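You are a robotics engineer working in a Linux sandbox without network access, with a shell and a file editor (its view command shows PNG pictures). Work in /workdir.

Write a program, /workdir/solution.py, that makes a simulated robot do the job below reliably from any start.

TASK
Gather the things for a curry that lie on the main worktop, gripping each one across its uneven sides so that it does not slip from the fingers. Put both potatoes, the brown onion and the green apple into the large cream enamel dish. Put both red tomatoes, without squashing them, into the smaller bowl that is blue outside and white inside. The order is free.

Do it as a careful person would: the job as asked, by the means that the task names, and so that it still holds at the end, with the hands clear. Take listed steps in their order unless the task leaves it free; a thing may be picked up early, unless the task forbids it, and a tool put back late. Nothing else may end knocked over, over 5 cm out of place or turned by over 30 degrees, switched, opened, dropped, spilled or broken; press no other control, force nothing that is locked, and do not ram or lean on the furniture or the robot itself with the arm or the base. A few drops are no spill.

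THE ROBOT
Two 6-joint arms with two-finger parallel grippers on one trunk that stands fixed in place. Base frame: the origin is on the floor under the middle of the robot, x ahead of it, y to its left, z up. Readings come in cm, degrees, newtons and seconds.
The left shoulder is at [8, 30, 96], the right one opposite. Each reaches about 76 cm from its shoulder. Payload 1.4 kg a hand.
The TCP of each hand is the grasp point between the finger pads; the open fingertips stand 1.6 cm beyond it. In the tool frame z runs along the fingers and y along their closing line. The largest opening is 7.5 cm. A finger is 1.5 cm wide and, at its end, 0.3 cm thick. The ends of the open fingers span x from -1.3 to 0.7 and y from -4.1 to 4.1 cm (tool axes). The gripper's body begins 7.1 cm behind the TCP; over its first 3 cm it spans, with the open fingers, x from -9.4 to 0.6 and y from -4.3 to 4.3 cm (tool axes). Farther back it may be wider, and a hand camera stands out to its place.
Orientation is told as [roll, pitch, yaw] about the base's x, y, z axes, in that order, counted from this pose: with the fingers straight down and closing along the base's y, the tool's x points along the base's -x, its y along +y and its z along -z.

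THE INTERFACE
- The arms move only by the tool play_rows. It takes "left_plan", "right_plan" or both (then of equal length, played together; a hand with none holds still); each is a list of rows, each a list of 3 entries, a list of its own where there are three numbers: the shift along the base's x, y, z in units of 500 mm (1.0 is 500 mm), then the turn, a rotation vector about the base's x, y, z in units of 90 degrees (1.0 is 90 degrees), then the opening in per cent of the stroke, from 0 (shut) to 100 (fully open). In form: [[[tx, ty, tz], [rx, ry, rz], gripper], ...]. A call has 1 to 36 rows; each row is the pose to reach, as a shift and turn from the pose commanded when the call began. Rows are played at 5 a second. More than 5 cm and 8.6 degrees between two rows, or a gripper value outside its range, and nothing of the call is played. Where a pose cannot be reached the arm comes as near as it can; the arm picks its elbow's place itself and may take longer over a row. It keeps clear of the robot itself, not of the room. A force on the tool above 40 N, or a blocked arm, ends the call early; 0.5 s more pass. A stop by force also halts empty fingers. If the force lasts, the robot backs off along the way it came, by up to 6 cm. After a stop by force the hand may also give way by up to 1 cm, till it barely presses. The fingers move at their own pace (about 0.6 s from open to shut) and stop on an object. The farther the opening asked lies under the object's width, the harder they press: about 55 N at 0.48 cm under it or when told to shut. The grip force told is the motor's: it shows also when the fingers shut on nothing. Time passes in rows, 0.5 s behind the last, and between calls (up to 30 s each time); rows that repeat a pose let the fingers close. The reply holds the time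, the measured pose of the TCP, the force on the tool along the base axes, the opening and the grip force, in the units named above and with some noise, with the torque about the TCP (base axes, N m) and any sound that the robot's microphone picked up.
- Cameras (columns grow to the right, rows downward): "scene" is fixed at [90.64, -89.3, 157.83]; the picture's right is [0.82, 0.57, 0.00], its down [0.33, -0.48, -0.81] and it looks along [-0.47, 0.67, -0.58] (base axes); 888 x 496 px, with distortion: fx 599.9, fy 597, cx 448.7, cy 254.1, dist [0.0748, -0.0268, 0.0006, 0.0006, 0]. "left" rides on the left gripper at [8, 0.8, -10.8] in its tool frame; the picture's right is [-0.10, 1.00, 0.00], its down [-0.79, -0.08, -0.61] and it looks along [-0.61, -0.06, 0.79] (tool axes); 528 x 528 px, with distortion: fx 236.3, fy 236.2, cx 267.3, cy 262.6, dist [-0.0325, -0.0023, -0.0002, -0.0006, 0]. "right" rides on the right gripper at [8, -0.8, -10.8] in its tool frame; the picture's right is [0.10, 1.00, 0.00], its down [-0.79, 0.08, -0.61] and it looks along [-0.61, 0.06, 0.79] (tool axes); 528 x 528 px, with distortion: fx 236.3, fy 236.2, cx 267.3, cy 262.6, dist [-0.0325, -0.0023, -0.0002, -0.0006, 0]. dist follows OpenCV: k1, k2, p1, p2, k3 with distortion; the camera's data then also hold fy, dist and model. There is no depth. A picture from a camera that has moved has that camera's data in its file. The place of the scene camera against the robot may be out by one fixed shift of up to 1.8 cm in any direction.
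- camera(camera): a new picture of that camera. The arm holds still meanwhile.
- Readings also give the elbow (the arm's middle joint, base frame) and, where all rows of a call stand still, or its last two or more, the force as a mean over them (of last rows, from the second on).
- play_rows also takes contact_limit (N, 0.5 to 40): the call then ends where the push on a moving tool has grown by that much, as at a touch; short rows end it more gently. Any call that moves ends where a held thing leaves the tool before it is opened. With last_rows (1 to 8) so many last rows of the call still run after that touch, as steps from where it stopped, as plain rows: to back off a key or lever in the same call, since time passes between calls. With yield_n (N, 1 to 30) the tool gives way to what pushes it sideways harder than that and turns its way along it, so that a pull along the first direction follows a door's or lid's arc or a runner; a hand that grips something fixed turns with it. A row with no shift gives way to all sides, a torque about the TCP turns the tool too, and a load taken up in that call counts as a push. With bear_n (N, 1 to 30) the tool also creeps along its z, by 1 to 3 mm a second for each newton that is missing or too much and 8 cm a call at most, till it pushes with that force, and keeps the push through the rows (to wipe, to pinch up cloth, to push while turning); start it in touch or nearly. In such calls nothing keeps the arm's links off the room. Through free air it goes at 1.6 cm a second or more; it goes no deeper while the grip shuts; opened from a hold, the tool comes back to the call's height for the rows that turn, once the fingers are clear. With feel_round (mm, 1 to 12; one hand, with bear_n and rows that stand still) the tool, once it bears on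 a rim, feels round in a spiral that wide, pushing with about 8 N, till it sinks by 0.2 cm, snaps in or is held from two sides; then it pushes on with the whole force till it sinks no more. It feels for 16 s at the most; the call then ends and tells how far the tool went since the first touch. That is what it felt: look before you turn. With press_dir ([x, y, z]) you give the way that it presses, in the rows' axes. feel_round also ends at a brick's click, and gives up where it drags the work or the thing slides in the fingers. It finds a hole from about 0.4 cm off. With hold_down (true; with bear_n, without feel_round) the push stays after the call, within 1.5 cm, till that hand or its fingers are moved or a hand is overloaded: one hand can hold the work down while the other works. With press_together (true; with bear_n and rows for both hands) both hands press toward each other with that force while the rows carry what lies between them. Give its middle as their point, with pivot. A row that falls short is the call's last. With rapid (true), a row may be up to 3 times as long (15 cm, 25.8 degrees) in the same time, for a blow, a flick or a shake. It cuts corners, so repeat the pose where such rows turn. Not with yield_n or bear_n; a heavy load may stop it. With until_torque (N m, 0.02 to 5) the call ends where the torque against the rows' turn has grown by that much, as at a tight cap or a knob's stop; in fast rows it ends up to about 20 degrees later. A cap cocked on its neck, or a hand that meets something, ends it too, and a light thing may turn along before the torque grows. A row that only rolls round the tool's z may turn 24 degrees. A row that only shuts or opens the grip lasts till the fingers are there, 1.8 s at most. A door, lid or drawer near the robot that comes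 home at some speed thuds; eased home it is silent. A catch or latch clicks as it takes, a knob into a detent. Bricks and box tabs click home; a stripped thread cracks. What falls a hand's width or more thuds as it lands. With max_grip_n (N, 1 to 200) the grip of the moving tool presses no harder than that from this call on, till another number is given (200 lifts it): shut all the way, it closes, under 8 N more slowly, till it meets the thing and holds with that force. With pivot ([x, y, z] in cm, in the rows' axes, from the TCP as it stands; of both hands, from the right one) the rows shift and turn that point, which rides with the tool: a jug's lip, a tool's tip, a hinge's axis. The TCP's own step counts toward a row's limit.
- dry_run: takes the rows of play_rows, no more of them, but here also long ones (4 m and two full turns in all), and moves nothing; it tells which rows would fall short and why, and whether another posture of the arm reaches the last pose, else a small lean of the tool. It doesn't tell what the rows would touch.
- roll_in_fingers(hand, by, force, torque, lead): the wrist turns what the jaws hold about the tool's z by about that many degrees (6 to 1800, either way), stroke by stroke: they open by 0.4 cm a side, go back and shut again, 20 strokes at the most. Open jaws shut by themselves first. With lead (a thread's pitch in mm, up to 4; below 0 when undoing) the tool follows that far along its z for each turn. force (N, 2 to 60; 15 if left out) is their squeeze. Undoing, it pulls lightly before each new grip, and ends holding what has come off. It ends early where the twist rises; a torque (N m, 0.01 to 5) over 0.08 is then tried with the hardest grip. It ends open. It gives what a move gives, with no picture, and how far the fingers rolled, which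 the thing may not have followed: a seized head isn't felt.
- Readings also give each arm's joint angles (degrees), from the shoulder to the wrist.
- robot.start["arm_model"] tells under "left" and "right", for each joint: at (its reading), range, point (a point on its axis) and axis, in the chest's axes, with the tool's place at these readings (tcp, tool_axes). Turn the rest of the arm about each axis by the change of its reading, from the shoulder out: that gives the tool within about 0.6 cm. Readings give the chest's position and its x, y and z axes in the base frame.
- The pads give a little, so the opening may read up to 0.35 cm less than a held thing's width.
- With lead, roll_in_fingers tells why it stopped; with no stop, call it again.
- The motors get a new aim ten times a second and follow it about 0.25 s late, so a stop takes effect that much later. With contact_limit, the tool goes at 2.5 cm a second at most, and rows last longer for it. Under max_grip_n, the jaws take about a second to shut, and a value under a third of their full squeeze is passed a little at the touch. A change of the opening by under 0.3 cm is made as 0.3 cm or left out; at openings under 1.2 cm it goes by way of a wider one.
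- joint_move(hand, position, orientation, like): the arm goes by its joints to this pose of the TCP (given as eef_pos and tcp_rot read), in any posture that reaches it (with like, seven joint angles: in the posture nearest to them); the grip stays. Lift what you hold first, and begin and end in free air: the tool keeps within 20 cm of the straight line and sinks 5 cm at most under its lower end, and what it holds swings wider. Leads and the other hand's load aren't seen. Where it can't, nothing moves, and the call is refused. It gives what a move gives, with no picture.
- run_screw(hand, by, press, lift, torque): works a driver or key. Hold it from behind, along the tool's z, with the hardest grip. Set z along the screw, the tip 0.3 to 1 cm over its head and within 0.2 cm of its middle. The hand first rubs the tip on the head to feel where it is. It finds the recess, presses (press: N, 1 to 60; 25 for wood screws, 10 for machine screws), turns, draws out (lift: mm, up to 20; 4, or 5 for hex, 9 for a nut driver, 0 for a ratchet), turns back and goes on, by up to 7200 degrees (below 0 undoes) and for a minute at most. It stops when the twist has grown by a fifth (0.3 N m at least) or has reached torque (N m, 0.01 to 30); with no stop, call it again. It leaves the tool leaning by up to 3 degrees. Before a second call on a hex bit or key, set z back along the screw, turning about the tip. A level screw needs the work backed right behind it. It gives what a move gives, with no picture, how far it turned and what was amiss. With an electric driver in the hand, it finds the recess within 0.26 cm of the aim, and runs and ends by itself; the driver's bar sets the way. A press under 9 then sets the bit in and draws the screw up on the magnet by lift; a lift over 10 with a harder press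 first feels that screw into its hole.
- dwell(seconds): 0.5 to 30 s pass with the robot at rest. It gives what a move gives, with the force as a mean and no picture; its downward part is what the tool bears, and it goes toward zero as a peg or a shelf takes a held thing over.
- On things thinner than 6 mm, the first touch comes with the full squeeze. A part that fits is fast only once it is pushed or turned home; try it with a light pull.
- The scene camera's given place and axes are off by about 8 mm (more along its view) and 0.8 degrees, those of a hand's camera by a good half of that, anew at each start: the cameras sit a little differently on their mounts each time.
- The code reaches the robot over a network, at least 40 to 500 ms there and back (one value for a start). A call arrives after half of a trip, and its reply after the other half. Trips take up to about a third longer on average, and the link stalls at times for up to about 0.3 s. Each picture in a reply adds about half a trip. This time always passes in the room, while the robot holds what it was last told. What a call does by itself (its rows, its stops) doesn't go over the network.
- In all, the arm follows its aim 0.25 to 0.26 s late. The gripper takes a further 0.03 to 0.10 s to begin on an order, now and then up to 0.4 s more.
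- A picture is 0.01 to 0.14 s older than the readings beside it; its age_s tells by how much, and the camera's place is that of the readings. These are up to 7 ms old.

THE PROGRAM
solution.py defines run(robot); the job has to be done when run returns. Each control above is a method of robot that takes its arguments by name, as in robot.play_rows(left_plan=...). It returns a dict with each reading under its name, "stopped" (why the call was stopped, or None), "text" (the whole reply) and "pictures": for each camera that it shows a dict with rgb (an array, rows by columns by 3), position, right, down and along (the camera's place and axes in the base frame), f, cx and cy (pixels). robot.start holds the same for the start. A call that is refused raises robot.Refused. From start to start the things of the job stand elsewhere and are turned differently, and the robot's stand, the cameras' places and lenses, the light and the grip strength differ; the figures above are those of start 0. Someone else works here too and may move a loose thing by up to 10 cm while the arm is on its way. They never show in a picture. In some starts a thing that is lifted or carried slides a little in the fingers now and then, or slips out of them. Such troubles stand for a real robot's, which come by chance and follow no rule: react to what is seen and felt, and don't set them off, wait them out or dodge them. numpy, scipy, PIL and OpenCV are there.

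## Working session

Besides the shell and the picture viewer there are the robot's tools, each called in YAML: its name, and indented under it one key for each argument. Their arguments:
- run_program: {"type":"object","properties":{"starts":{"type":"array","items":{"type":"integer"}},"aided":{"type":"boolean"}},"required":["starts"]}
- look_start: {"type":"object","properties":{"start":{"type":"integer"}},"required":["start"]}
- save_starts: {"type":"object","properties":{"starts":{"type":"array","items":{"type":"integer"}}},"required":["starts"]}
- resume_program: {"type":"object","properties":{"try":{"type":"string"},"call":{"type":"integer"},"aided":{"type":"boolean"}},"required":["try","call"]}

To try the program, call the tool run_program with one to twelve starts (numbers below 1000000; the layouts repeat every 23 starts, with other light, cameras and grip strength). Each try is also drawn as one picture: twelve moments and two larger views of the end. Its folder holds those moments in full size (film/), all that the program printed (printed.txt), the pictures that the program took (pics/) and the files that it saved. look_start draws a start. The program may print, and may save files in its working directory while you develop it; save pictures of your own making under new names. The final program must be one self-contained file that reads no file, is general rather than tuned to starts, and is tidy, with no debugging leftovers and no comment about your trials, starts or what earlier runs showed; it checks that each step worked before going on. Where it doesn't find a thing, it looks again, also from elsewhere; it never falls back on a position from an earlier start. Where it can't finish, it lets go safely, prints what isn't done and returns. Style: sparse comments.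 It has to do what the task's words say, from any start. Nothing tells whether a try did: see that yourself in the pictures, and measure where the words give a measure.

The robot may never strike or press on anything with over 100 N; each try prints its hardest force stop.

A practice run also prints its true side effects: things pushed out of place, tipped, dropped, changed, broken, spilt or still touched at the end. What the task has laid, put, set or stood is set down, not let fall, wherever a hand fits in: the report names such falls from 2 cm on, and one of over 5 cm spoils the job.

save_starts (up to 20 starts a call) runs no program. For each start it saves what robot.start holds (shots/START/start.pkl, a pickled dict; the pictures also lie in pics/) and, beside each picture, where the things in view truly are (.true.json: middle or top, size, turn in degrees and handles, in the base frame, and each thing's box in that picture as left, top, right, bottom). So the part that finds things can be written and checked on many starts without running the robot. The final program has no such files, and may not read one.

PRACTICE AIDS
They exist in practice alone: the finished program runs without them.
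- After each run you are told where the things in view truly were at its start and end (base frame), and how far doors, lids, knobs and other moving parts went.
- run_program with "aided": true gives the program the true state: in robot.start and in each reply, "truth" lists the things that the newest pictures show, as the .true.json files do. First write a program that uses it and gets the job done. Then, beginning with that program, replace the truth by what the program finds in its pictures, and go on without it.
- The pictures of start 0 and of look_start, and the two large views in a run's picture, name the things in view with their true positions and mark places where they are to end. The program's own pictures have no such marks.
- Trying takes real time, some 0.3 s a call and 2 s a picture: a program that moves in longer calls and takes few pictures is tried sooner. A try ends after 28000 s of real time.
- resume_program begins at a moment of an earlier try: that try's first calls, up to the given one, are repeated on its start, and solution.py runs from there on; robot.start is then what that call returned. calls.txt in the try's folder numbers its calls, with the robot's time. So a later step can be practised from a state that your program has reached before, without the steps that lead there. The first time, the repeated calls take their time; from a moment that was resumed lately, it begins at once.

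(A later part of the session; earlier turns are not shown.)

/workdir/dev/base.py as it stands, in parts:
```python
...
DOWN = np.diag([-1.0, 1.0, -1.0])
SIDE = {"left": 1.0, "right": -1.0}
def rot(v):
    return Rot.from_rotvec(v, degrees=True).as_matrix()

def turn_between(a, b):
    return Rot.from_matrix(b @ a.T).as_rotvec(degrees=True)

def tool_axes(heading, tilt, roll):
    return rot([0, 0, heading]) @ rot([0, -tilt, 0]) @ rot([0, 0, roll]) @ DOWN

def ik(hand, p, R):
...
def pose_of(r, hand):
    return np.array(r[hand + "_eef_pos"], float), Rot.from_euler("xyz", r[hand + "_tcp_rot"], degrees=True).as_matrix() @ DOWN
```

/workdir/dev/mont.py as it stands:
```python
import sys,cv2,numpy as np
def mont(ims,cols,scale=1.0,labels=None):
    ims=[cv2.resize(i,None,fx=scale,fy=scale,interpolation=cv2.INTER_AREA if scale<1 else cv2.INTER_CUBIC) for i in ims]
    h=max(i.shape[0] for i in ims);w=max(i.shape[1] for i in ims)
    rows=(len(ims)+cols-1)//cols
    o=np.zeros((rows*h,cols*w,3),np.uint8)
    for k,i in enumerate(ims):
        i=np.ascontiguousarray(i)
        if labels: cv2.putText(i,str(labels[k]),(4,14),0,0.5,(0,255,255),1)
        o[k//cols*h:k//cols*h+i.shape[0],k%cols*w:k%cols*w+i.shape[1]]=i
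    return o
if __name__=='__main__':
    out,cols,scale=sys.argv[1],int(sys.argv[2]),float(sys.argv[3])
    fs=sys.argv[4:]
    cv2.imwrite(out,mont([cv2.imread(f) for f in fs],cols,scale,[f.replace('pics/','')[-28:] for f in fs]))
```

```bash
cd /workdir; cat > dev/exp_common.py <<'E'

import pickle, time
class Rec:
    def __init__(s, robot):
        s.r = robot; s.log = [("start", {}, robot.start)]; s.start = robot.start; s.Refused = robot.Refused
    def __getattr__(s, n):
        f = getattr(s.r, n)
        def g(**k):
            o = f(**k); s.log.append((n, k, o)); return o
        return g
    def save(s):
        pickle.dump(s.log, open("log.pkl", "wb"))

class A:
    def __init__(s, robot, hand):
        s.robot, s.hand, s.last, s.open = robot, hand, robot.start, 100
    def go(s, p, R, open=None, step=3.0, hold=1, **kw):
        p0, R0 = pose_of(s.last, s.hand)
        if open is not None: s.open = open
        d = np.array(p, float) - p0; v = turn_between(R0, R)
        n = int(max(1, np.ceil(np.linalg.norm(d) / step), np.ceil(np.linalg.norm(v) / 7)))
        rows = [[list(d * min(1, (i + 1) / n) / 50), list(v * min(1, (i + 1) / n) / 90), s.open] for i in range(n + hold)]
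        s.last = s.robot.play_rows(**{s.hand + "_plan": rows}, **kw)
        p1, R1 = pose_of(s.last, s.hand)
        print(s.hand, "t", s.last["time"], "err", np.round(p1 - p, 2), np.round(turn_between(R, R1), 1), "F", s.last[s.hand + "_contact_force"], "w", s.last[s.hand + "_width"], s.last[s.hand + "_grip_force"], s.last["stopped"], list(s.last["pictures"]))
        return s.last
    def grip(s, open, n=3, **kw):
        s.open = open
        s.last = s.robot.play_rows(**{s.hand + "_plan": [[[0, 0, 0], [0, 0, 0], open]] * n}, **kw)
        print(s.hand, "grip", s.last[s.hand + "_width"], s.last[s.hand + "_grip_force"], s.last[s.hand + "_contact_force"], s.last["stopped"])
        return s.last
E
cat > dev/exp1.py <<'E'

def run(robot):
    robot = Rec(robot)
    try:
        for hand in SIDE:
            a = A(robot, hand); sg = SIDE[hand]
            p, R = pose_of(robot.start, hand)
            o = np.array([6, 30 * sg, 0.0])
            def at(az, r, z, tilt, roll=0, dh=0):
                return o + [r * np.cos(np.radians(az)), r * np.sin(np.radians(az)), z], tool_axes(az + dh, tilt, roll)
            u = (p - o) * [1, 1, 0]; u /= np.linalg.norm(u)
            r = a.go(o + u * 27 + [0, 0, 99], R)
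            print(r["text"]); print(r.keys())
            for k, c in enumerate([(0, 30, 112, 27), (-30*sg, 32, 112, 27), (25*sg, 32, 112, 27), (0, 38, 106, 20), (-30*sg, 44, 106, 28), (0, 50, 106, 38), (-20*sg, 58, 108, 55), (0, 45, 108, 30, 60), (0, 45, 108, 30, -60), (-20*sg, 56, 108, 45, 90), (0, 30, 112, 27)]):
                r = a.go(*at(*c))
                t0 = time.time()
                if hand not in r["pictures"]: r = robot.camera(camera=hand)
                if k in (6, 9): robot.camera(camera="scene")
            for g in (66, 33, 0, 100):
                r = a.grip(g)
                if hand not in r["pictures"]: r = robot.camera(camera=hand)
            print(r["text"])
    finally:
        robot.save()
E
cat dev/base.py dev/exp_common.py dev/exp1.py > solution.py
```

```text
(no output)
```

run_program:
  starts: [0]
  aided: true

```text
start 0: the program ran to its end; ended at 81 s after 66 calls; force stops 0; side effects: none; picture: runs/003_start0/film.png
truly, at the start (base frame, cm): potato middle [49.9, -34.2, 91.8], turned -64.0 degrees; enamel dish middle [66.4, -26.0, 93.8], turned 90.0 degrees; onion middle [49.0, -16.6, 92.8], turned -9.0 degrees; potato middle [50.2, -55.0, 91.8], turned -7.0 degrees; apple middle [48.1, -7.8, 92.8], turned 90.0 degrees; tomato middle [48.7, 3.7, 92.4]; porridge bowl middle [64.5, 7.0, 92.9], turned 90.0 degrees; tomato middle [65.0, 19.7, 92.4]; worktop top drawer middle [74.7, 24.2, 78.8], slid to 0.0 (shut 0.0, open 54.0); sponge middle [78.0, 48.0, 91.6]; worktop third drawer middle [74.7, 24.2, 64.8], slid to 0.0 (shut 0.0, open 54.0); orange half middle [78.5, 7.5, 93.0], turned 90.0 degrees
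truly, at the end (base frame, cm): potato middle [49.9, -34.2, 91.8], turned -64.0 degrees; enamel dish middle [66.4, -26.0, 93.8], turned 90.0 degrees; onion middle [49.0, -16.6, 92.8], turned -9.0 degrees; potato middle [50.2, -55.0, 91.8], turned -7.0 degrees; apple middle [48.1, -7.8, 92.8], turned 90.0 degrees; tomato middle [48.7, 3.7, 92.4]; porridge bowl middle [64.5, 7.0, 92.9], turned 90.0 degrees; tomato middle [65.0, 19.7, 92.4]
truly, parts that move: worktop top drawer slides from 0 (shut) to 540 (open) mm: 0 at the start, 0 to 0 on the way, 0 at the end; worktop third drawer slides from 0 (shut) to 540 (open) mm: 0 at the start, 0 to 0 on the way, 0 at the end; filter tap turns from 0 (shut) to 60 (open) degrees: -0 at the start, -0 to -0 on the way, -0 at the end; juicer cone turns from 0 (shut) to 360 (open) degrees: -0 at the start, -0 to -0 on the way, -0 at the end; sandwich press switch turns from -7 (shut) to 7 (open) degrees: -7 at the start, -7 to -7 on the way, -7 at the end; sandwich press plate turns from 0 (shut) to 100 (open) degrees: 0.1 at the start, 0.1 to 0.1 on the way, 0.1 at the end
42.8 [1.9, 0.1, 1.3] None
left grip 7.49 0.0 [0.3, 0.0, 0.1] None
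taken
right t 39.5 err [-0.03 -0.19 -0.52] [0.4 0.3 0.1] F [-0.6, -1.2, -0.9] w 7.49 0.1 None []
time: 39.5
left_eef_pos: [36.35, 29.64, 111.28]
left_tcp_rot: [-0.4, -26.5, 0.0]
left_contact_force: [1.7, 0.4, 2.0]
left_torque: [0.01, -0.03, -0.04]
left_width: 7.49
left_grip_force: 0.2
left_joint angles: [0.6, -0.9, 0.0, 75.4, 79.1, 89.9, 0.5]
left_elbow: [7.6, 30.0, 122.39]
right_eef_pos: [21.59, -52.21, 98.48]
right_tcp_rot: [-0.4, 0.3, -0.1]
right_contact_force: [-0.6, -1.2, -0.9]
right_torque: [0.0, -0.03, 0.05]
right_width: 7.49
right_grip_force: 0.1
right_joint angles: [-47.8, 5.7, 0.0, 97.6, 76.6, 90.5, -47.6]
right_elbow: [9.1, -33.4, 122.29]
right joints allow a turn about the tool's z of: [180.0, -70.0]
chest position: [-0.02, -0.01, 96.0]
chest axes: [[1.0, 0.0, 0.0], [0.0, 1.0, 0.0], [0.0, 0.0, 1.0]]
dict_keys(['stopped', 'text', 'time', 'left_eef_pos', 'left_tcp_rot', 'left_contact_force', 'left_torque', 'left_width', 'left_grip_force', 'left_joint angles', 'left_elbow', 'right_eef_pos', 'right_tcp_rot', 'right_contact_force', 'right_torque', 'right_width', 'right_grip_force', 'right_joint angles', 'right_elbow', "right joints allow a turn about the tool's z of", 'chest position', 'chest axes', 'truth', 'pictures'])
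right t 42.3 err [-0.3   0.33  0.46] [ 0.1 -0.2 -0.2] F [-2.7, -0.3, -3.9] w 7.49 0.1 None []
right t 44.5 err [-0.06 -0.29  0.01] [-0.4 -0.  -0.3] F [-2.1, -1.9, -3.8] w 7.49 0.1 None []
right t 47.4 err [0.31 0.22 0.14] [-0.3 -0.3  0.4] F [-4.7, 2.3, -6.1] w 7.49 0.0 None []
right t 49.6 err [-0.34 -0.18  0.03] [-0.  -0.  -0.7] F [-4.6, -0.4, -3.2] w 7.49 0.1 None []
right t 52.1 err [ 0.19 -0.01  0.07] [0.2 0.4 0.2] F [-4.9, -2.5, -3.8] w 7.49 0.1 None []
right t 54.8 err [-0.28  0.07 -0.14] [-0.6  0.1  0.4] F [-5.4, 0.2, -2.0] w 7.49 0.1 None []
right t 57.2 err [ 0.24 -0.31  0.23] [ 0.5 -0.1 -0.5] F [-5.5, -2.6, -2.9] w 7.49 0.1 None []
right t 59.9 err [ 0.52  0.48 -0.77] [0.2 0.5 0.5] F [5.3, 0.9, 2.8] w 7.49 0.0 None []
right t 64.4 err [-0.14 -0.06  0.04] [-0.5  1.2  0.4] F [4.4, 0.1, 3.8] w 7.49 0.1 None []
right t 70.1 err [-0.19 -0.37  0.82] [ 0.7  0.8 -0.9] F [-5.2, -2.4, -3.0] w 7.49 0.2 None []
right t 74.4 err [ 0.37  0.42 -0.59] [-0.3 -0.1  1.2] F [0.4, 0.0, -0.5] w 7.49 0.1 None []
right grip 5.0 0.0 [0.7, 0.3, -0.4] None
right grip 2.48 0.1 [1.6, 1.6, 1.8] None
right grip 0.0 41.6 [0.6, 0.5, -1.0] None
right grip 7.49 0.1 [1.6, 0.4, 1.2] None
taken
```

```bash
cd /workdir; ls runs/003_start0 runs/003_start0/film; ls runs/003_start0/pics | head -12; du -sh runs/003_start0; df -h . | tail -1; head -5 runs/003_start0/calls.txt | cut -c1-200; grep "^left t" runs/003_start0/printed.txt; python3 dev/mont.py pics/m5.png 4 0.85 $(ls runs/003_start0/pics/*_right.png | head -16)
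```

```text
runs/003_start0:
calls.txt
film
film.png
log.pkl
pics
printed.txt
solution.py

runs/003_start0/film:
00_0s.png
01_11s.png
02_16s.png
03_26s.png
04_29s.png
05_40s.png
06_45s.png
07_55s.png
08_57s.png
09_70s.png
10_70s.png
11_81s.png
000_left.json
000_left.png
000_right.json
000_right.png
000_scene.json
000_scene.png
003_left.json
003_left.png
006_left.json
006_left.png
008_left.json
008_left.png
52M	runs/003_start0
/dev/vda        252G  1.6G   80G   2% /
1 1.8 s play_rows
2 3.6 s play_rows
3 3.7 s camera
4 5.7 s play_rows
5 5.8 s camera
left t 1.8 err [ 0.08 -0.03 -0.31] [0.  0.9 0. ] F [-2.5, -0.6, -3.4] w 7.49 0.0 None []
left t 3.6 err [0.07 0.02 0.  ] [-0.1 -0.2 -0. ] F [1.2, 0.2, -0.1] w 7.49 0.1 None []
left t 5.7 err [-0.1   0.13  0.37] [-0.4 -0.8  0.4] F [-2.2, 2.7, -3.6] w 7.49 0.0 None []
left t 8.7 err [-0.44 -0.11 -0.12] [-0.1  0.4 -0.6] F [-5.3, -3.4, -7.0] w 7.49 0.1 None []
left t 11.0 err [-0.03  0.11  0.06] [0.2 0.  0.5] F [-4.8, 0.0, -3.7] w 7.49 0.1 None []
left t 13.5 err [0.29 0.09 0.25] [-0.3 -0.2  0.2] F [-7.5, 4.4, -7.2] w 7.49 0.0 None []
left t 16.3 err [-0.02 -0.13  0.09] [ 0.3  0.1 -0.7] F [-6.7, -0.3, -3.4] w 7.49 0.1 None []
left t 18.6 err [-0.12  0.29 -0.18] [-0.4  0.5  0.5] F [-9.5, 3.5, -5.5] w 7.49 0.0 None []
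left t 22.1 err [ 0.29 -0.51 -0.46] [ 1.1 -0.1 -0.5] F [0.2, -0.3, -1.2] w 7.49 0.1 None []
left t 26.4 err [ 0.07  0.28 -0.07] [-0.5  1.4  0.9] F [6.2, 0.3, 3.3] w 7.49 0.0 None []
left t 28.7 err [-5.09 12.47  0.81] [ 54.7  -6.6 -65.5] F [-1.7, 0.6, 1.4] w 7.49 0.0 None []
left t 31.2 err [ 0.51 -0.43 -0.52] [-0.5  0.1 -0.5] F [3.4, -0.7, 2.7] w 7.49 0.1 None []
```

View /workdir/runs/003_start0/film.png

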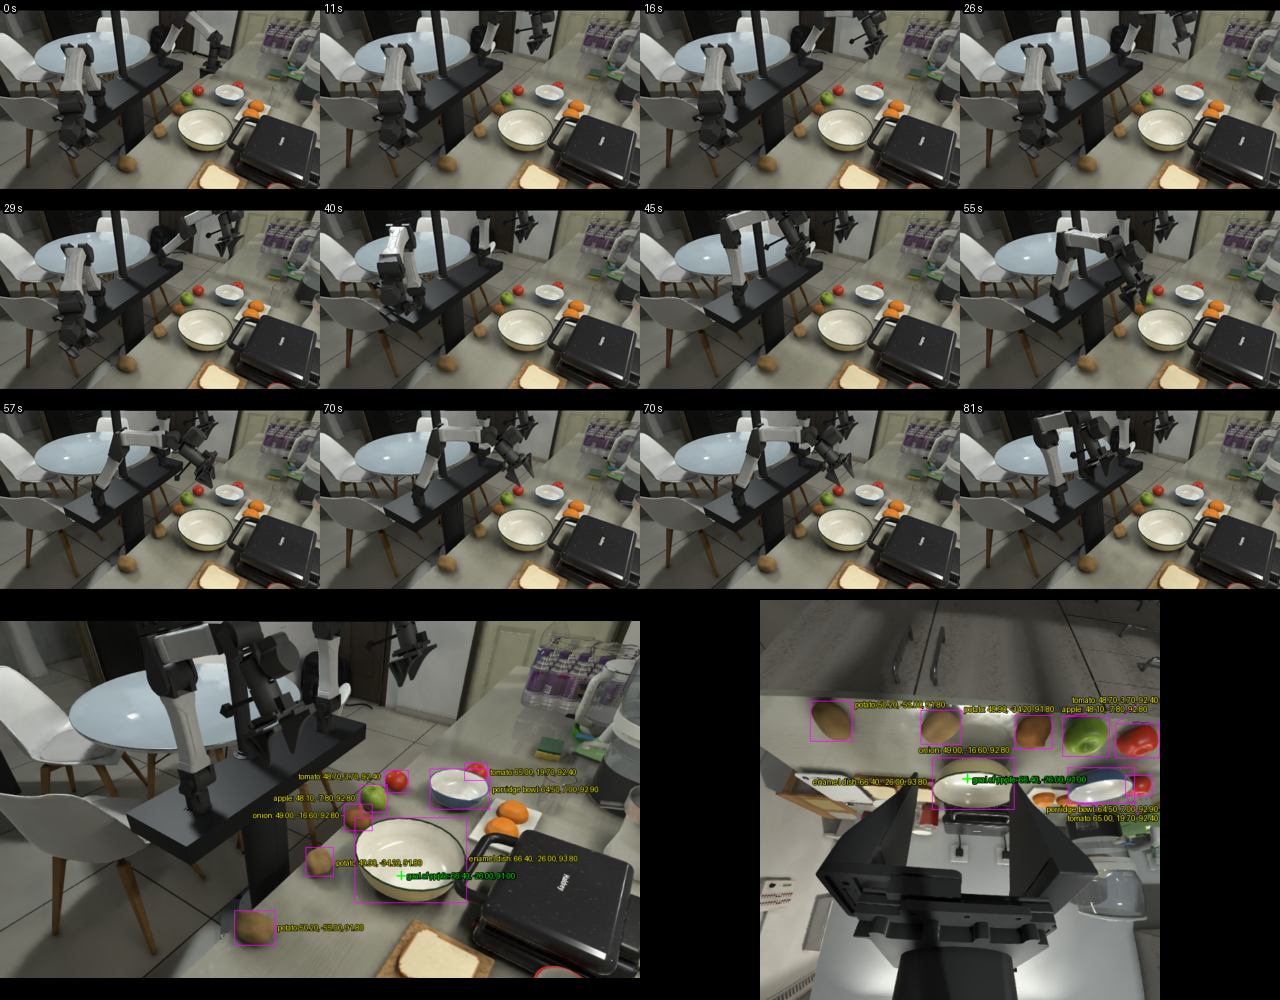

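View /workdir/pics/m5.png

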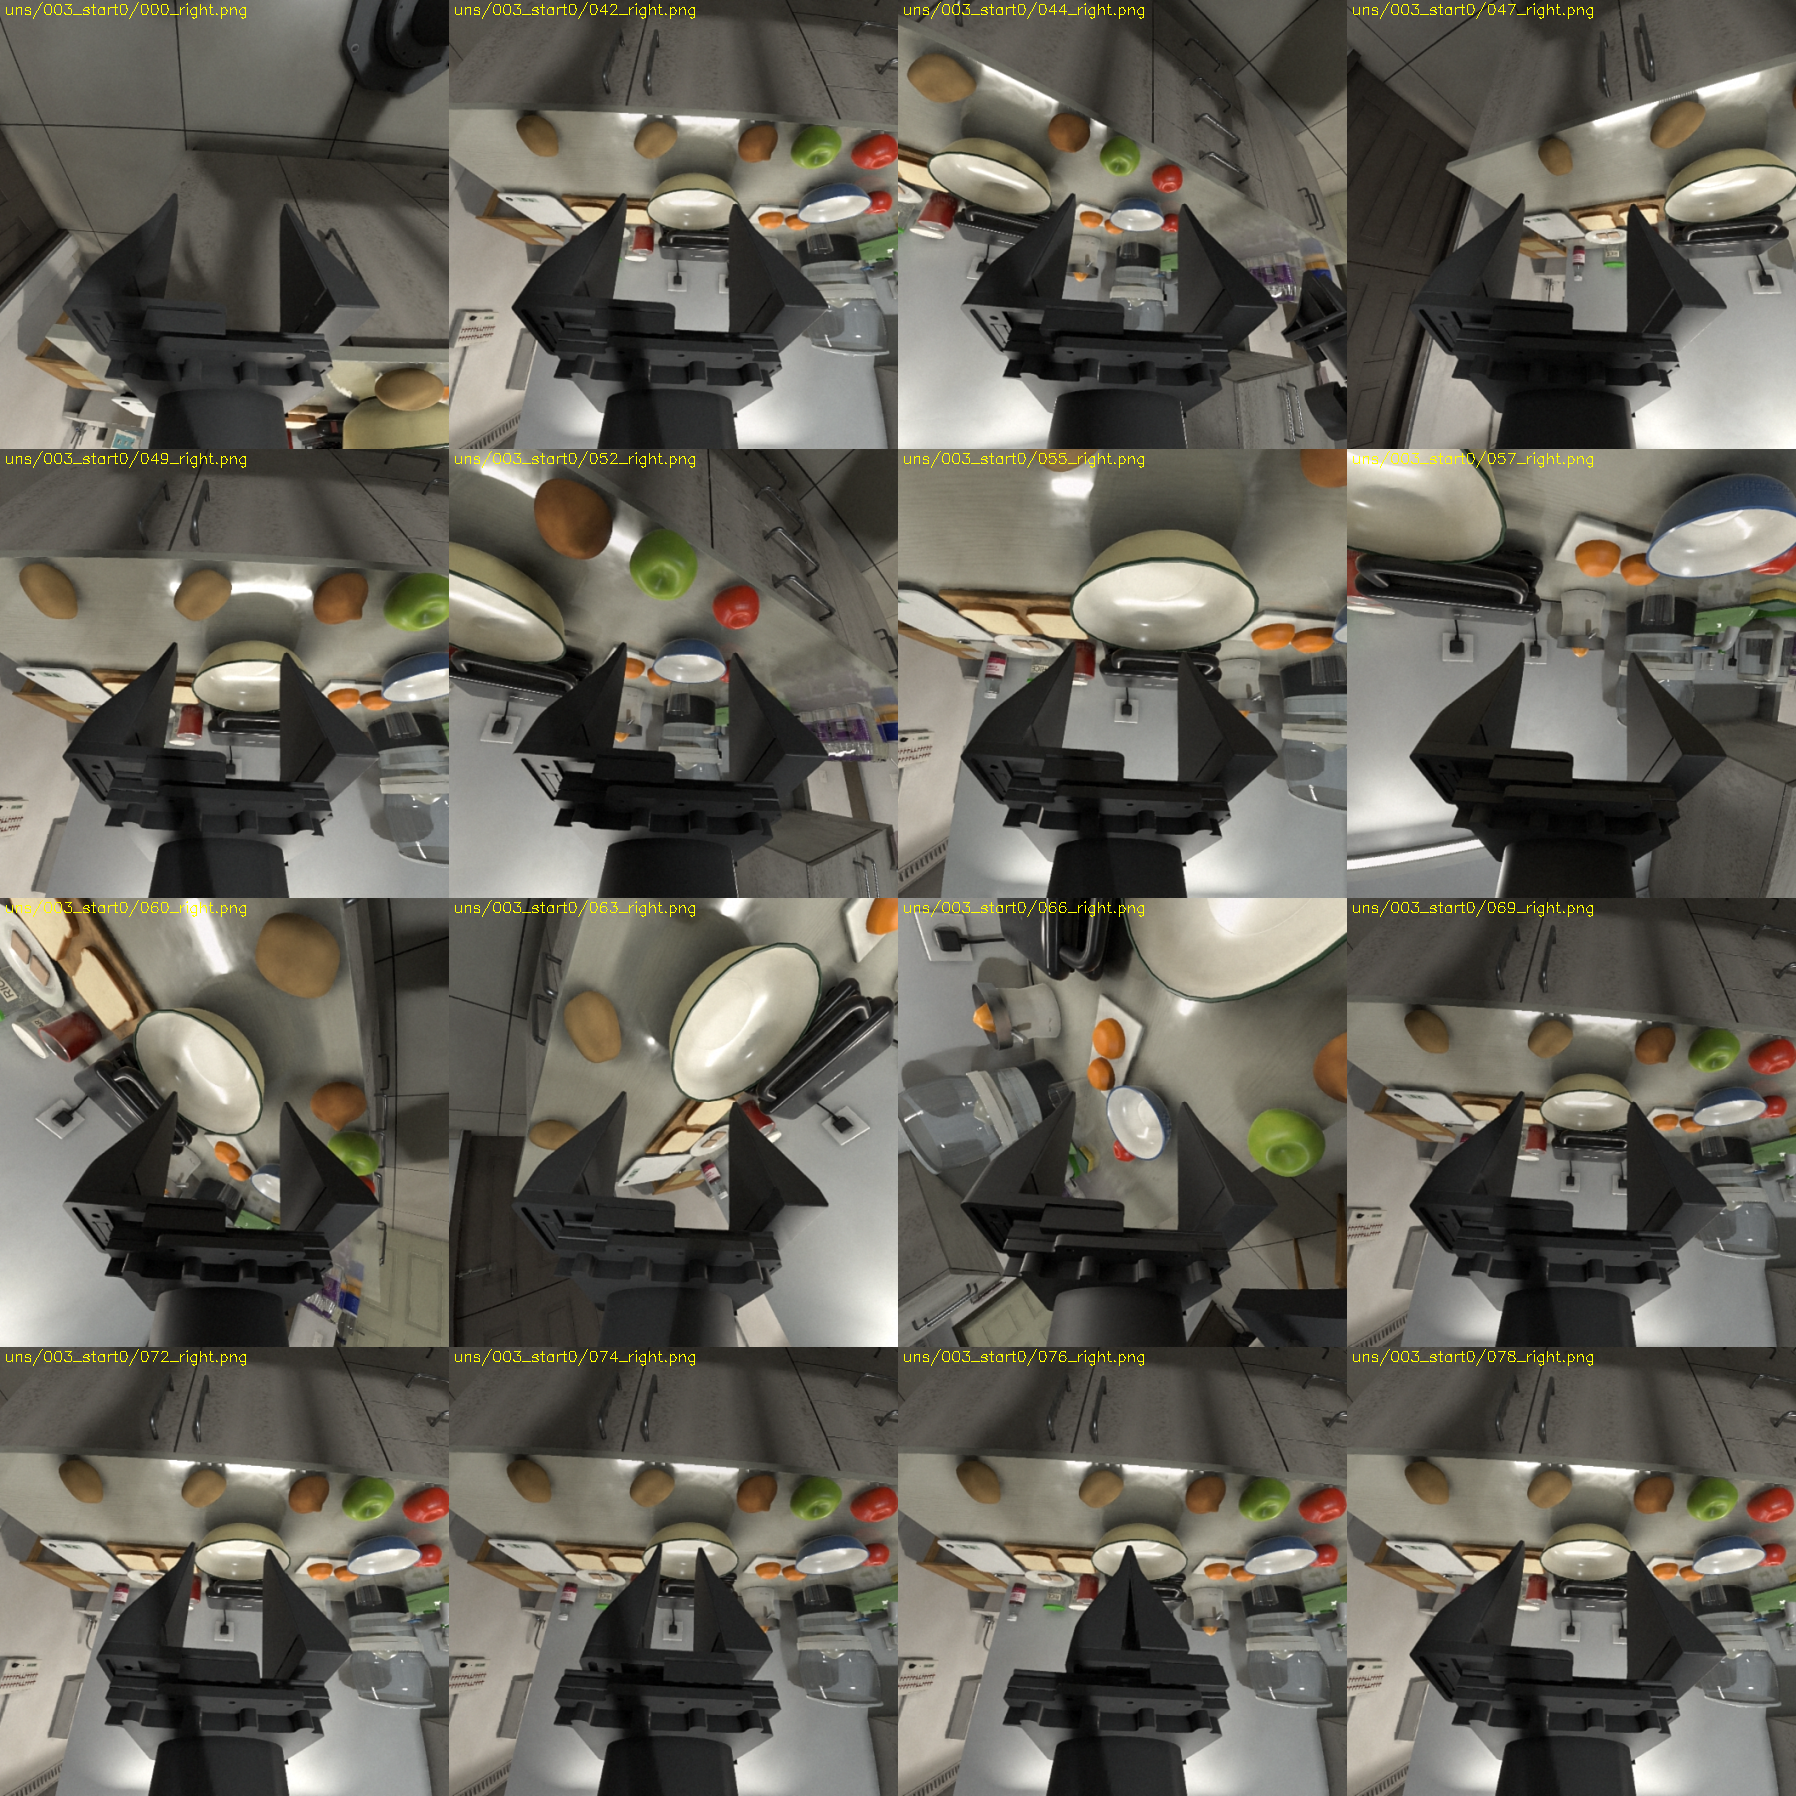

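```bash
cd /workdir; python3 - <<'E'
import sys,pickle; sys.path.insert(0,'dev')
from base import *
L=pickle.load(open('runs/003_start0/log.pkl','rb'))
for n,k,o in L:
    if n=='play_rows' and abs(o['time']-28.7)<0.2: print(o['text'])
print(L[3][2].keys(), L[3][2]['truth'][:2])
for n,k,o in L:
    if n=='play_rows':
        h='left' if 'left_plan' in k else 'right'
        print(h,o[h+'_joint angles'],o.get(h+" joints allow a turn about the tool's z of"))
E
python3 - <<'E'
import cv2,sys
sys.path.insert(0,'/workdir/dev')
from mont import mont
ims=[cv2.imread('/workdir/shots/19/pics/000_scene.png')[200:440,240:480],cv2.imread('/workdir/shots/4/pics/000_scene.png')[80:320,170:410],cv2.imread('/workdir/runs/003_start0/pics/057_scene.png')[30:270,440:680]]
cv2.imwrite('/workdir/pics/m6.png',mont(ims,3,2.4))
E
```

```text
time: 28.7
left_eef_pos: [53.53, 23.32, 108.81]
left_tcp_rot: [-1.4, -31.4, -13.5]
left_contact_force: [-1.7, 0.6, 1.4]
left_torque: [0.04, -0.04, -0.04]
left_width: 7.49
left_grip_force: 0.0
left_joint angles: [6.9, 45.1, 0.0, 16.2, 87.6, 85.2, -5.7]
left_elbow: [26.59, 27.49, 114.6]
left hand out of reach, approached as far as the arm can: row 8 (row 8: joint 4 at its end (1 is at the shoulder); short by 0.8 cm and 5.0 degrees)
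right_eef_pos: [26.44, -58.79, 88.61]
right_tcp_rot: [-0.8, 0.0, -0.2]
right_contact_force: [-0.4, 0.3, 0.4]
right_torque: [-0.03, 0.0, 0.0]
right_width: 7.49
right_grip_force: 0.0
right_joint angles: [-49.0, 26.0, 0.0, 94.1, 59.3, 90.5, -48.8]
right_elbow: [14.89, -40.21, 119.72]
left joints allow a turn about the tool's z of: [110.0, -120.0]
chest position: [-0.02, -0.01, 96.0]
chest axes: [[1.0, 0.0, 0.0], [0.0, 1.0, 0.0], [0.0, 0.0, 1.0]]
dict_keys(['stopped', 'text', 'taken', 'truth', 'pictures']) [{'name': 'potato', 'centre': [49.9, -34.2, 91.8], 'size': [8.2, 6.0, 5.0], 'yaw': -64.0, 'tilt': 25, 'foot_top_z': [87.6, 96.1]}, {'name': 'enamel dish', 'centre': [66.4, -26.0, 93.8], 'size': [22.0, 21.4, 7.6], 'yaw': 90.0, 'tilt': 0, 'foot_top_z': [90.0, 97.6]}]
left [0.3, 10.0, 0.0, 92.3, 78.6, 89.8, -0.3] [120.0, -120.0]
left [-0.1, -1.4, 0.0, 74.1, 80.0, 89.8, -0.2] [120.0, -120.0]
left [29.9, 2.3, 0.0, 69.7, 80.1, 90.1, 0.2] [120.0, -120.0]
left [-25.2, 2.3, 0.0, 70.5, 80.6, 89.8, -0.7] [120.0, -120.0]
left [-0.1, 18.4, 0.0, 64.2, 77.4, 90.3, 0.3] [120.0, -120.0]
left [29.6, 25.6, 0.0, 55.6, 70.6, 89.7, -0.1] [120.0, -120.0]
left [0.2, 29.7, 0.0, 53.5, 58.9, 90.0, -0.5] [120.0, -120.0]
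left [19.7, 33.6, 0.0, 53.4, 38.4, 89.8, 0.5] [120.0, -120.0]
left [-4.5, 21.6, 0.0, 61.3, 67.1, 88.5, 55.1] [180.0, -60.0]
left [5.1, 23.5, 0.0, 57.1, 70.9, 92.5, -54.5] [60.0, -180.0]
left [6.9, 45.1, 0.0, 16.2, 87.6, 85.2, -5.7] [110.0, -120.0]
left [0.6, -0.8, 0.0, 74.8, 79.0, 89.6, 0.3] [120.0, -120.0]
left [0.6, -0.9, 0.0, 75.2, 79.0, 89.9, 0.4] [120.0, -120.0]
left [0.6, -0.9, 0.0, 75.4, 79.1, 89.9, 0.5] [120.0, -120.0]
left [0.6, -0.9, 0.0, 75.4, 79.1, 89.9, 0.5] [120.0, -120.0]
left [0.6, -0.9, 0.0, 75.4, 79.1, 89.9, 0.5] [120.0, -120.0]
right [-47.8, 5.7, 0.0, 97.6, 76.6, 90.5, -47.6] [180.0, -70.0]
right [0.7, -1.6, 0.0, 73.1, 81.2, 90.3, 0.8] [120.0, -120.0]
right [29.8, 2.9, 0.0, 69.7, 80.6, 90.3, -0.1] [120.0, -120.0]
right [-24.3, 3.3, 0.0, 69.1, 80.3, 90.3, 0.2] [120.0, -120.0]
right [-0.3, 17.7, 0.0, 65.3, 77.1, 90.1, 0.4] [120.0, -120.0]
right [29.7, 26.0, 0.0, 55.3, 71.0, 89.4, -0.3] [120.0, -120.0]
right [0.3, 28.6, 0.0, 55.8, 57.7, 90.4, -0.4] [120.0, -120.0]
right [19.6, 34.2, 0.0, 51.8, 38.7, 89.8, 0.4] [120.0, -120.0]
right [6.1, 22.8, 0.0, 60.3, 67.5, 92.6, -55.0] [180.0, -60.0]
right [-5.5, 22.8, 0.0, 57.9, 70.6, 87.6, 54.5] [60.0, -180.0]
right [25.3, 29.3, 0.0, 58.4, 48.0, 93.7, -84.9] [70.0, -30.0]
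right [0.9, -1.4, 0.0, 75.7, 78.6, 90.1, -0.3] [120.0, -120.0]
right [1.1, -1.4, 0.0, 75.7, 78.6, 90.4, 0.0] [120.0, -120.0]
right [1.0, -1.5, 0.0, 75.7, 78.6, 90.1, -0.1] [120.0, -120.0]
right [1.0, -1.5, 0.0, 75.7, 78.8, 90.2, -0.1] [120.0, -120.0]
right [0.8, -1.5, 0.0, 75.6, 79.0, 89.9, -0.1] [120.0, -120.0][ WARN:0@0.046] global loadsave.cpp:275 findDecoder imread_('/workdir/runs/003_start0/pics/057_scene.png'): can't open/read file: check file path/integrity
Traceback (most recent call last):
  File "<stdin>", line 4, in <module>
TypeError: 'NoneType' object is not subscriptable
```

View /workdir/pics/m6.png

```text
The path /workdir/pics/m6.png does not exist. Please provide a valid path.
```

```bash
cd /workdir; ls runs/003_start0/pics | grep scene; python3 - <<'E'
import cv2,sys,glob
sys.path.insert(0,'/workdir/dev')
from mont import mont
f=sorted(glob.glob('/workdir/runs/003_start0/pics/*_scene.png'))
ims=[cv2.imread('/workdir/shots/19/pics/000_scene.png')[200:440,240:480],cv2.imread('/workdir/shots/4/pics/000_scene.png')[80:320,170:410],cv2.imread(f[3])[30:270,400:640]]
ims=[(255*(i/255.)**0.6).astype('uint8') for i in ims]
cv2.imwrite('/workdir/pics/m6.png',mont(ims,3,2.4))
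E
cat > dev/ba.py <<'E'
import sys,pickle,itertools; sys.path.insert(0,'dev')
from base import *
from scipy.optimize import least_squares
from scipy.sparse import lil_matrix
def K(p): return np.array([[p['f'],0,p['cx']],[0,p['fy'],p['cy']],[0,0,1]])
def norm(p,uv): return cv2.undistortPoints(np.asarray(uv,np.float64).reshape(-1,1,2),K(p),np.array(p['dist'])).reshape(-1,2)
def axes(p):
    U,_,V=np.linalg.svd(np.stack([p['right'],p['down'],p['along']],1)); return U@V
def views(L):
    V=[];last=None
    for n,k,o in L:
        if 'time' in o: last=o
        for c,p in o.get('pictures',{}).items():
            V.append(dict(cam=c,p=p,r=last,truth=o.get('truth')))
    return V
if __name__=='__main__':
    L=pickle.load(open(sys.argv[1]+'/log.pkl','rb'))
    V=[v for v in views(L)[3:] if v['cam']!='scene']
    sift=cv2.SIFT_create(contrastThreshold=0.015)
    for v in V:
        g=cv2.cvtColor(v['p']['rgb'],cv2.COLOR_RGB2GRAY)
        m=np.full(g.shape,255,np.uint8); cv2.fillPoly(m,[np.array([[200,215],[350,215],[520,380],[400,528],[130,528],[60,370]])],0)
        k,d=sift.detectAndCompute(g,m); v['xy']=norm(v['p'],[x.pt for x in k]); v['d']=np.sqrt(d/d.sum(1,keepdims=True))
    bf=cv2.BFMatcher()
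    M=np.zeros((len(V),len(V)),int)
    for i,j in itertools.combinations(range(len(V)),2):
        m=[a for a,b in bf.knnMatch(V[i]['d'],V[j]['d'],k=2) if a.distance<0.8*b.distance]
        if len(m)>8:
            a=V[i]['xy'][[x.queryIdx for x in m]];b=V[j]['xy'][[x.trainIdx for x in m]]
            E,inl=cv2.findEssentialMat(a,b,np.eye(3),cv2.RANSAC,0.999,1/236)
            M[i,j]=M[j,i]=inl.sum()
    print([len(v['xy']) for v in V]); np.set_printoptions(linewidth=200); print(M[15:26,15:26])
E
python3 dev/ba.py runs/003_start0
```

```text
000_scene.json
000_scene.png
019_scene.json
019_scene.png
027_scene.json
027_scene.png
058_scene.json
058_scene.png
067_scene.json
067_scene.png
[602, 507, 638, 460, 494, 373, 544, 425, 406, 375, 598, 554, 614, 563, 553, 809, 789, 445, 583, 778, 509, 755, 629, 472, 723, 771, 791, 786, 784, 763]
[[  0  24  23  51  14  27  11   7  13   8 227]
 [ 24   0  15  16  44  12   8  13  13   7  20]
 [ 23  15   0   8   6   9   8  12  12   7  13]
 [ 51  16   8   0   8  16   9   8   9   9  47]
 [ 14  44   6   8   0   7  16  12   9   8  23]
 [ 27  12   9  16   7   0  11   9   8   8  23]
 [ 11   8   8   9  16  11   0  13  15  12  13]
 [  7  13  12   8  12   9  13   0  22   9   8]
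 [ 13  13  12   9   9   8  15  22   0   9  10]
 [  8   7   7   9   8   8  12   9   9   0  10]
 [227  20  13  47  23  23  13   8  10  10   0]]
```

View /workdir/pics/m6.png

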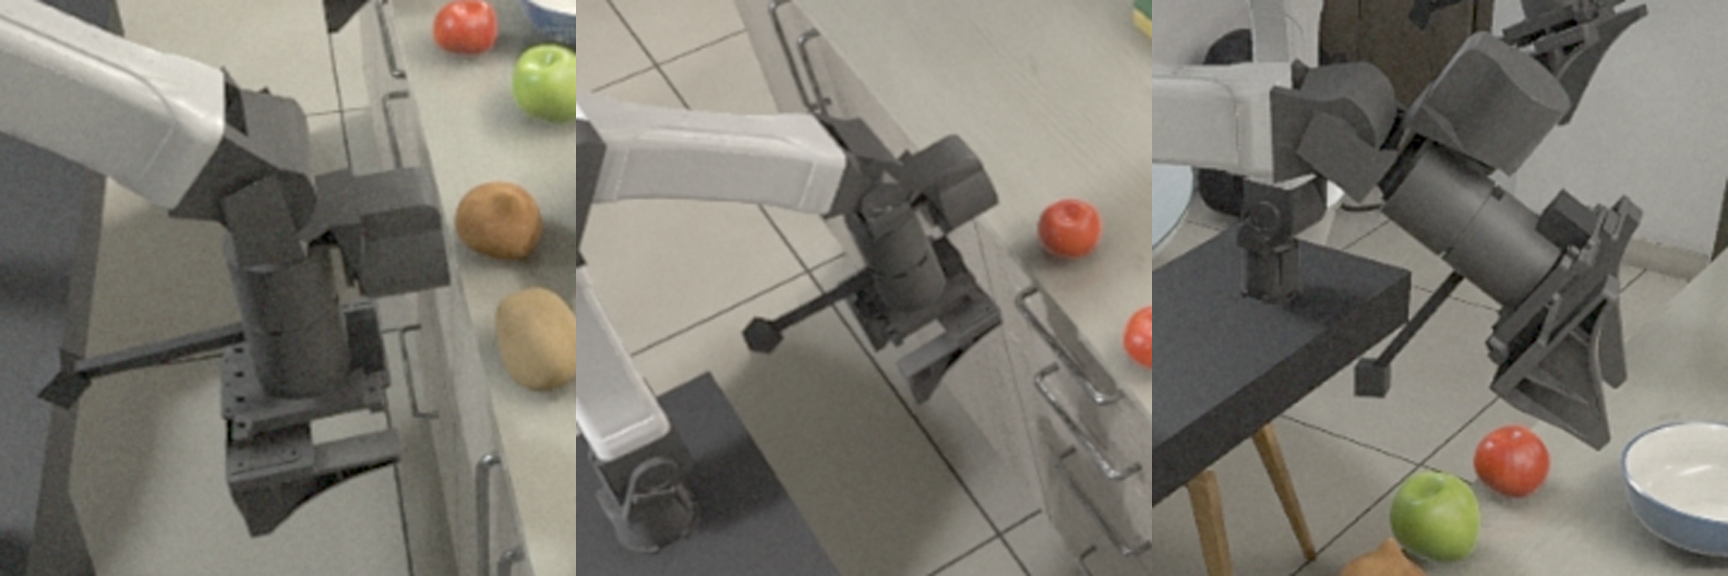

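```bash
cd /workdir; python3 - <<'E'
import sys,pickle; sys.path.insert(0,'dev')
from ba import *
from mont import mont
L=pickle.load(open('runs/003_start0/log.pkl','rb'))
V=views(L)
ims=[]
for h in ['right']:
    a=np.array([v['p']['rgb'] for v in V if v['cam']==h and v['r'][h+'_width']>7.4],float)
    c=[v['p']['rgb'] for v in V if v['cam']==h and v['r'][h+'_width']<0.4][0]
    for im in (a.mean(0),c):
        im=(255*(im/255.)**0.55).astype('uint8')[200:440,50:470,::-1]
        im=cv2.resize(im,None,fx=3,fy=3,interpolation=cv2.INTER_CUBIC)
        for x in range(50,470,50): cv2.line(im,((x-50)*3+1,0),((x-50)*3+1,10),(0,0,255)); cv2.putText(im,str(x),((x-50)*3,22),0,0.4,(0,0,255))
        for y in range(200,440,50): cv2.line(im,(0,(y-200)*3+1),(10,(y-200)*3+1),(0,0,255)); cv2.putText(im,str(y),(10,(y-200)*3+5),0,0.4,(0,0,255))
        ims.append(im)
cv2.imwrite('pics/m7.png',mont(ims,1))
E
```

```text
(no output)
```

View /workdir/pics/m7.png

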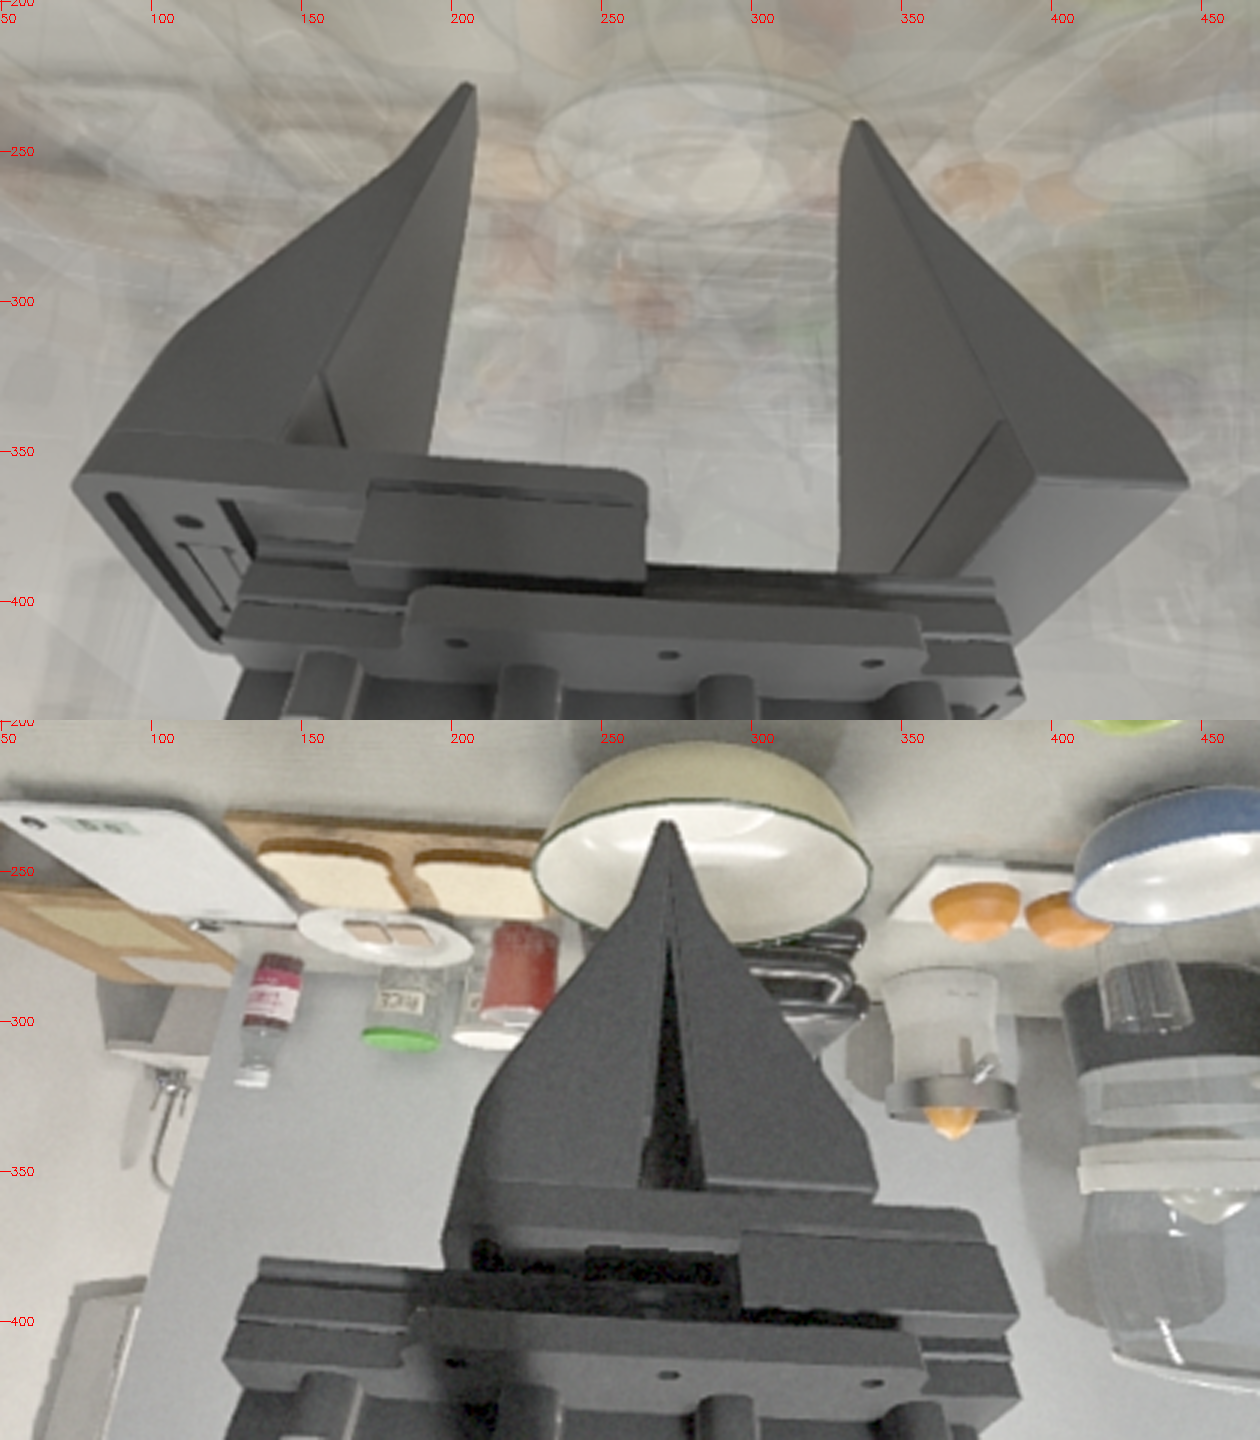

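```bash
cd /workdir; cat >> dev/base.py <<'E'

def fk(hand, q):
    a2, a3, t = np.radians([q[1], q[1] + q[2] - 13.76, 180 - q[1] - q[2] - q[3]])
    r = 2 + 26.4 * np.sin(a2) + 25.22 * np.sin(a3) + 7.39 * np.sin(t)
    h = 26.4 * np.cos(a2) + 25.22 * np.cos(a3) - 7.39 * np.cos(t)
    Z = rot([0, 0, q[0]])
    R = Z @ rot([0, -np.degrees(t), 0]) @ rot([q[4], 0, 0]) @ rot([0, 0, q[5]]) @ DOWN
    return np.array([6, 30 * SIDE[hand], 96]) + Z @ [r, 0, h] - R @ [-4.37, 0, -16.65], R
E
cat >> dev/exp_common.py <<'E'
    def swing(s, p, R, **kw):
        p0, R0 = pose_of(s.last, s.hand)
        q0, q1 = ik(s.hand, p0, R0)[0], ik(s.hand, p, R)[0]
        n = int(max(2, np.ceil(np.linalg.norm(p - p0) / 3.0), np.ceil(np.linalg.norm(turn_between(R0, R)) / 6), np.abs(q1-q0).max()/6))
        rows = []
        for i in range(n + 1):
            pi, Ri = fk(s.hand, q0 + (q1 - q0) * min(1, (i + 1) / n))
            rows.append([list((pi - p0) / 50), list(turn_between(R0, Ri) / 90), s.open])
        s.last = s.robot.play_rows(**{s.hand + "_plan": rows}, **kw)
        if np.linalg.norm(pose_of(s.last, s.hand)[0] - p) > 1.5: print(s.last["text"])
        return s.last
E
cat > dev/exp2.py <<'E'

def run(robot):
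    robot = Rec(robot)
    try:
        for hand in SIDE:
            a = A(robot, hand); sg = SIDE[hand]
            p, R = pose_of(robot.start, hand)
            o = np.array([6, 30 * sg, 0.0])
            def at(az, r, z, tilt, roll=0, dh=0):
                return o + [r * np.cos(np.radians(az)), r * np.sin(np.radians(az)), z], tool_axes(az + dh, tilt, roll)
            u = (p - o) * [1, 1, 0]; u /= np.linalg.norm(u)
            r = a.go(o + u * 27 + [0, 0, 99], R)
            for k, c in enumerate([(0, 30, 112, 27), (-30*sg, 32, 112, 27), (-15*sg, 32, 112, 27), (-15*sg, 32, 103, 12), (-35*sg, 42, 104, 25), (-25*sg, 44, 106, 42), (-20*sg, 42, 106, 28, -40*sg), (-10*sg, 50, 106, 33, -70*sg), (-30*sg, 42, 106, 28, 25*sg), (-15*sg, 32, 112, 27)]):
                r = a.swing(*at(*c))
                robot.camera(camera=hand)
            for g in (50, 5):
                r = a.grip(g)
                robot.camera(camera=hand)
        robot.camera(camera="scene")
    finally:
        robot.save()
E
cat dev/base.py dev/exp_common.py dev/exp2.py | sed 's/^        print(s.hand.*$//' > solution.py; python3 -c "
import sys; sys.path.insert(0,'dev')
from base import *
q=[10,20,70,50,25,-70]; print(ik('left',*fk('left',q)))"; 
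python3 - <<'E'
import sys,pickle,json; sys.path.insert(0,'dev')
from ba import *
def proj(p,X):
    c=(np.asarray(X,float)-p['position'])@axes(p)
    return cv2.projectPoints(c.reshape(-1,1,3),np.zeros(3),np.zeros(3),K(p),p['dist'])[0].reshape(-1,2)
col={'potato':(0,200,200),'onion':(0,80,200),'apple':(0,200,0),'tomato':(0,0,255),'orange half':(255,0,255),'slice of bread':(255,255,255),'enamel dish':(200,200,0),'porridge bowl':(255,0,0)}
o=np.zeros((700,900,3),np.uint8)
def P(a,b): return int(200+a*250),int(600-b*250)
for t in np.arange(-0.5,3,0.5): cv2.line(o,P(t,-1),P(t,3),(60,60,60));cv2.line(o,P(-1,t),P(3,t),(60,60,60))
S={}
for i in range(40):
    if i in(10,33): continue
    s=pickle.load(open(f'shots/{i}/start.pkl','rb'));p=s['pictures']['scene']
    T=json.load(open(f'shots/{i}/pics/000_scene.true.json'))['things']
    l=np.log(cv2.GaussianBlur(p['rgb'].astype(np.float32),(0,0),0.8)+4); ab=np.stack([l[...,0]-l[...,1],l[...,1]-l[...,2]],-1)
    g=np.array([[x,y,90] for x in range(52,68) for y in range(-50,45)]);uv=proj(p,g).round().astype(int);uv=uv[(uv>=0).all(1)&(uv<[888,496]).all(1)]
    ref=np.median(ab[uv[:,1],uv[:,0]],0); S.setdefault('ref',[]).append(ref)
    for t in T:
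        if t['name'] in col:
            b=t['box'];u,v=(b[0]+b[2])//2,(b[1]+b[3])//2;r=max(1,min(b[2]-b[0],b[3]-b[1])//4)
            x=(ab[v-r:v+r,u-r:u+r].reshape(-1,2)-ref); S.setdefault(t['name'],[]).append(np.median(x,0))
            for a_,b_ in x[::7]: cv2.circle(o,P(a_,b_),0,col[t['name']])
for k,v in S.items(): print(k,np.round(np.percentile(v,[0,10,50,90,100],axis=0).T,2).tolist())
cv2.imwrite('pics/m8.png',o)
E
```

```text
(array([ 10.,  20.,  70.,  50.,  25., -70.]), np.float64(45.53029587748393))
numpy/_core/fromnumeric.py:3860: RuntimeWarning: Mean of empty slice.
  return _methods._mean(a, axis=axis, dtype=dtype,
numpy/_core/_methods.py:136: RuntimeWarning: invalid value encountered in divide
  ret = um.true_divide(
Traceback (most recent call last):
  File "<stdin>", line 20, in <module>
KeyError: 'box'
```

View /workdir/pics/m8.png

```text
The path /workdir/pics/m8.png does not exist. Please provide a valid path.
```

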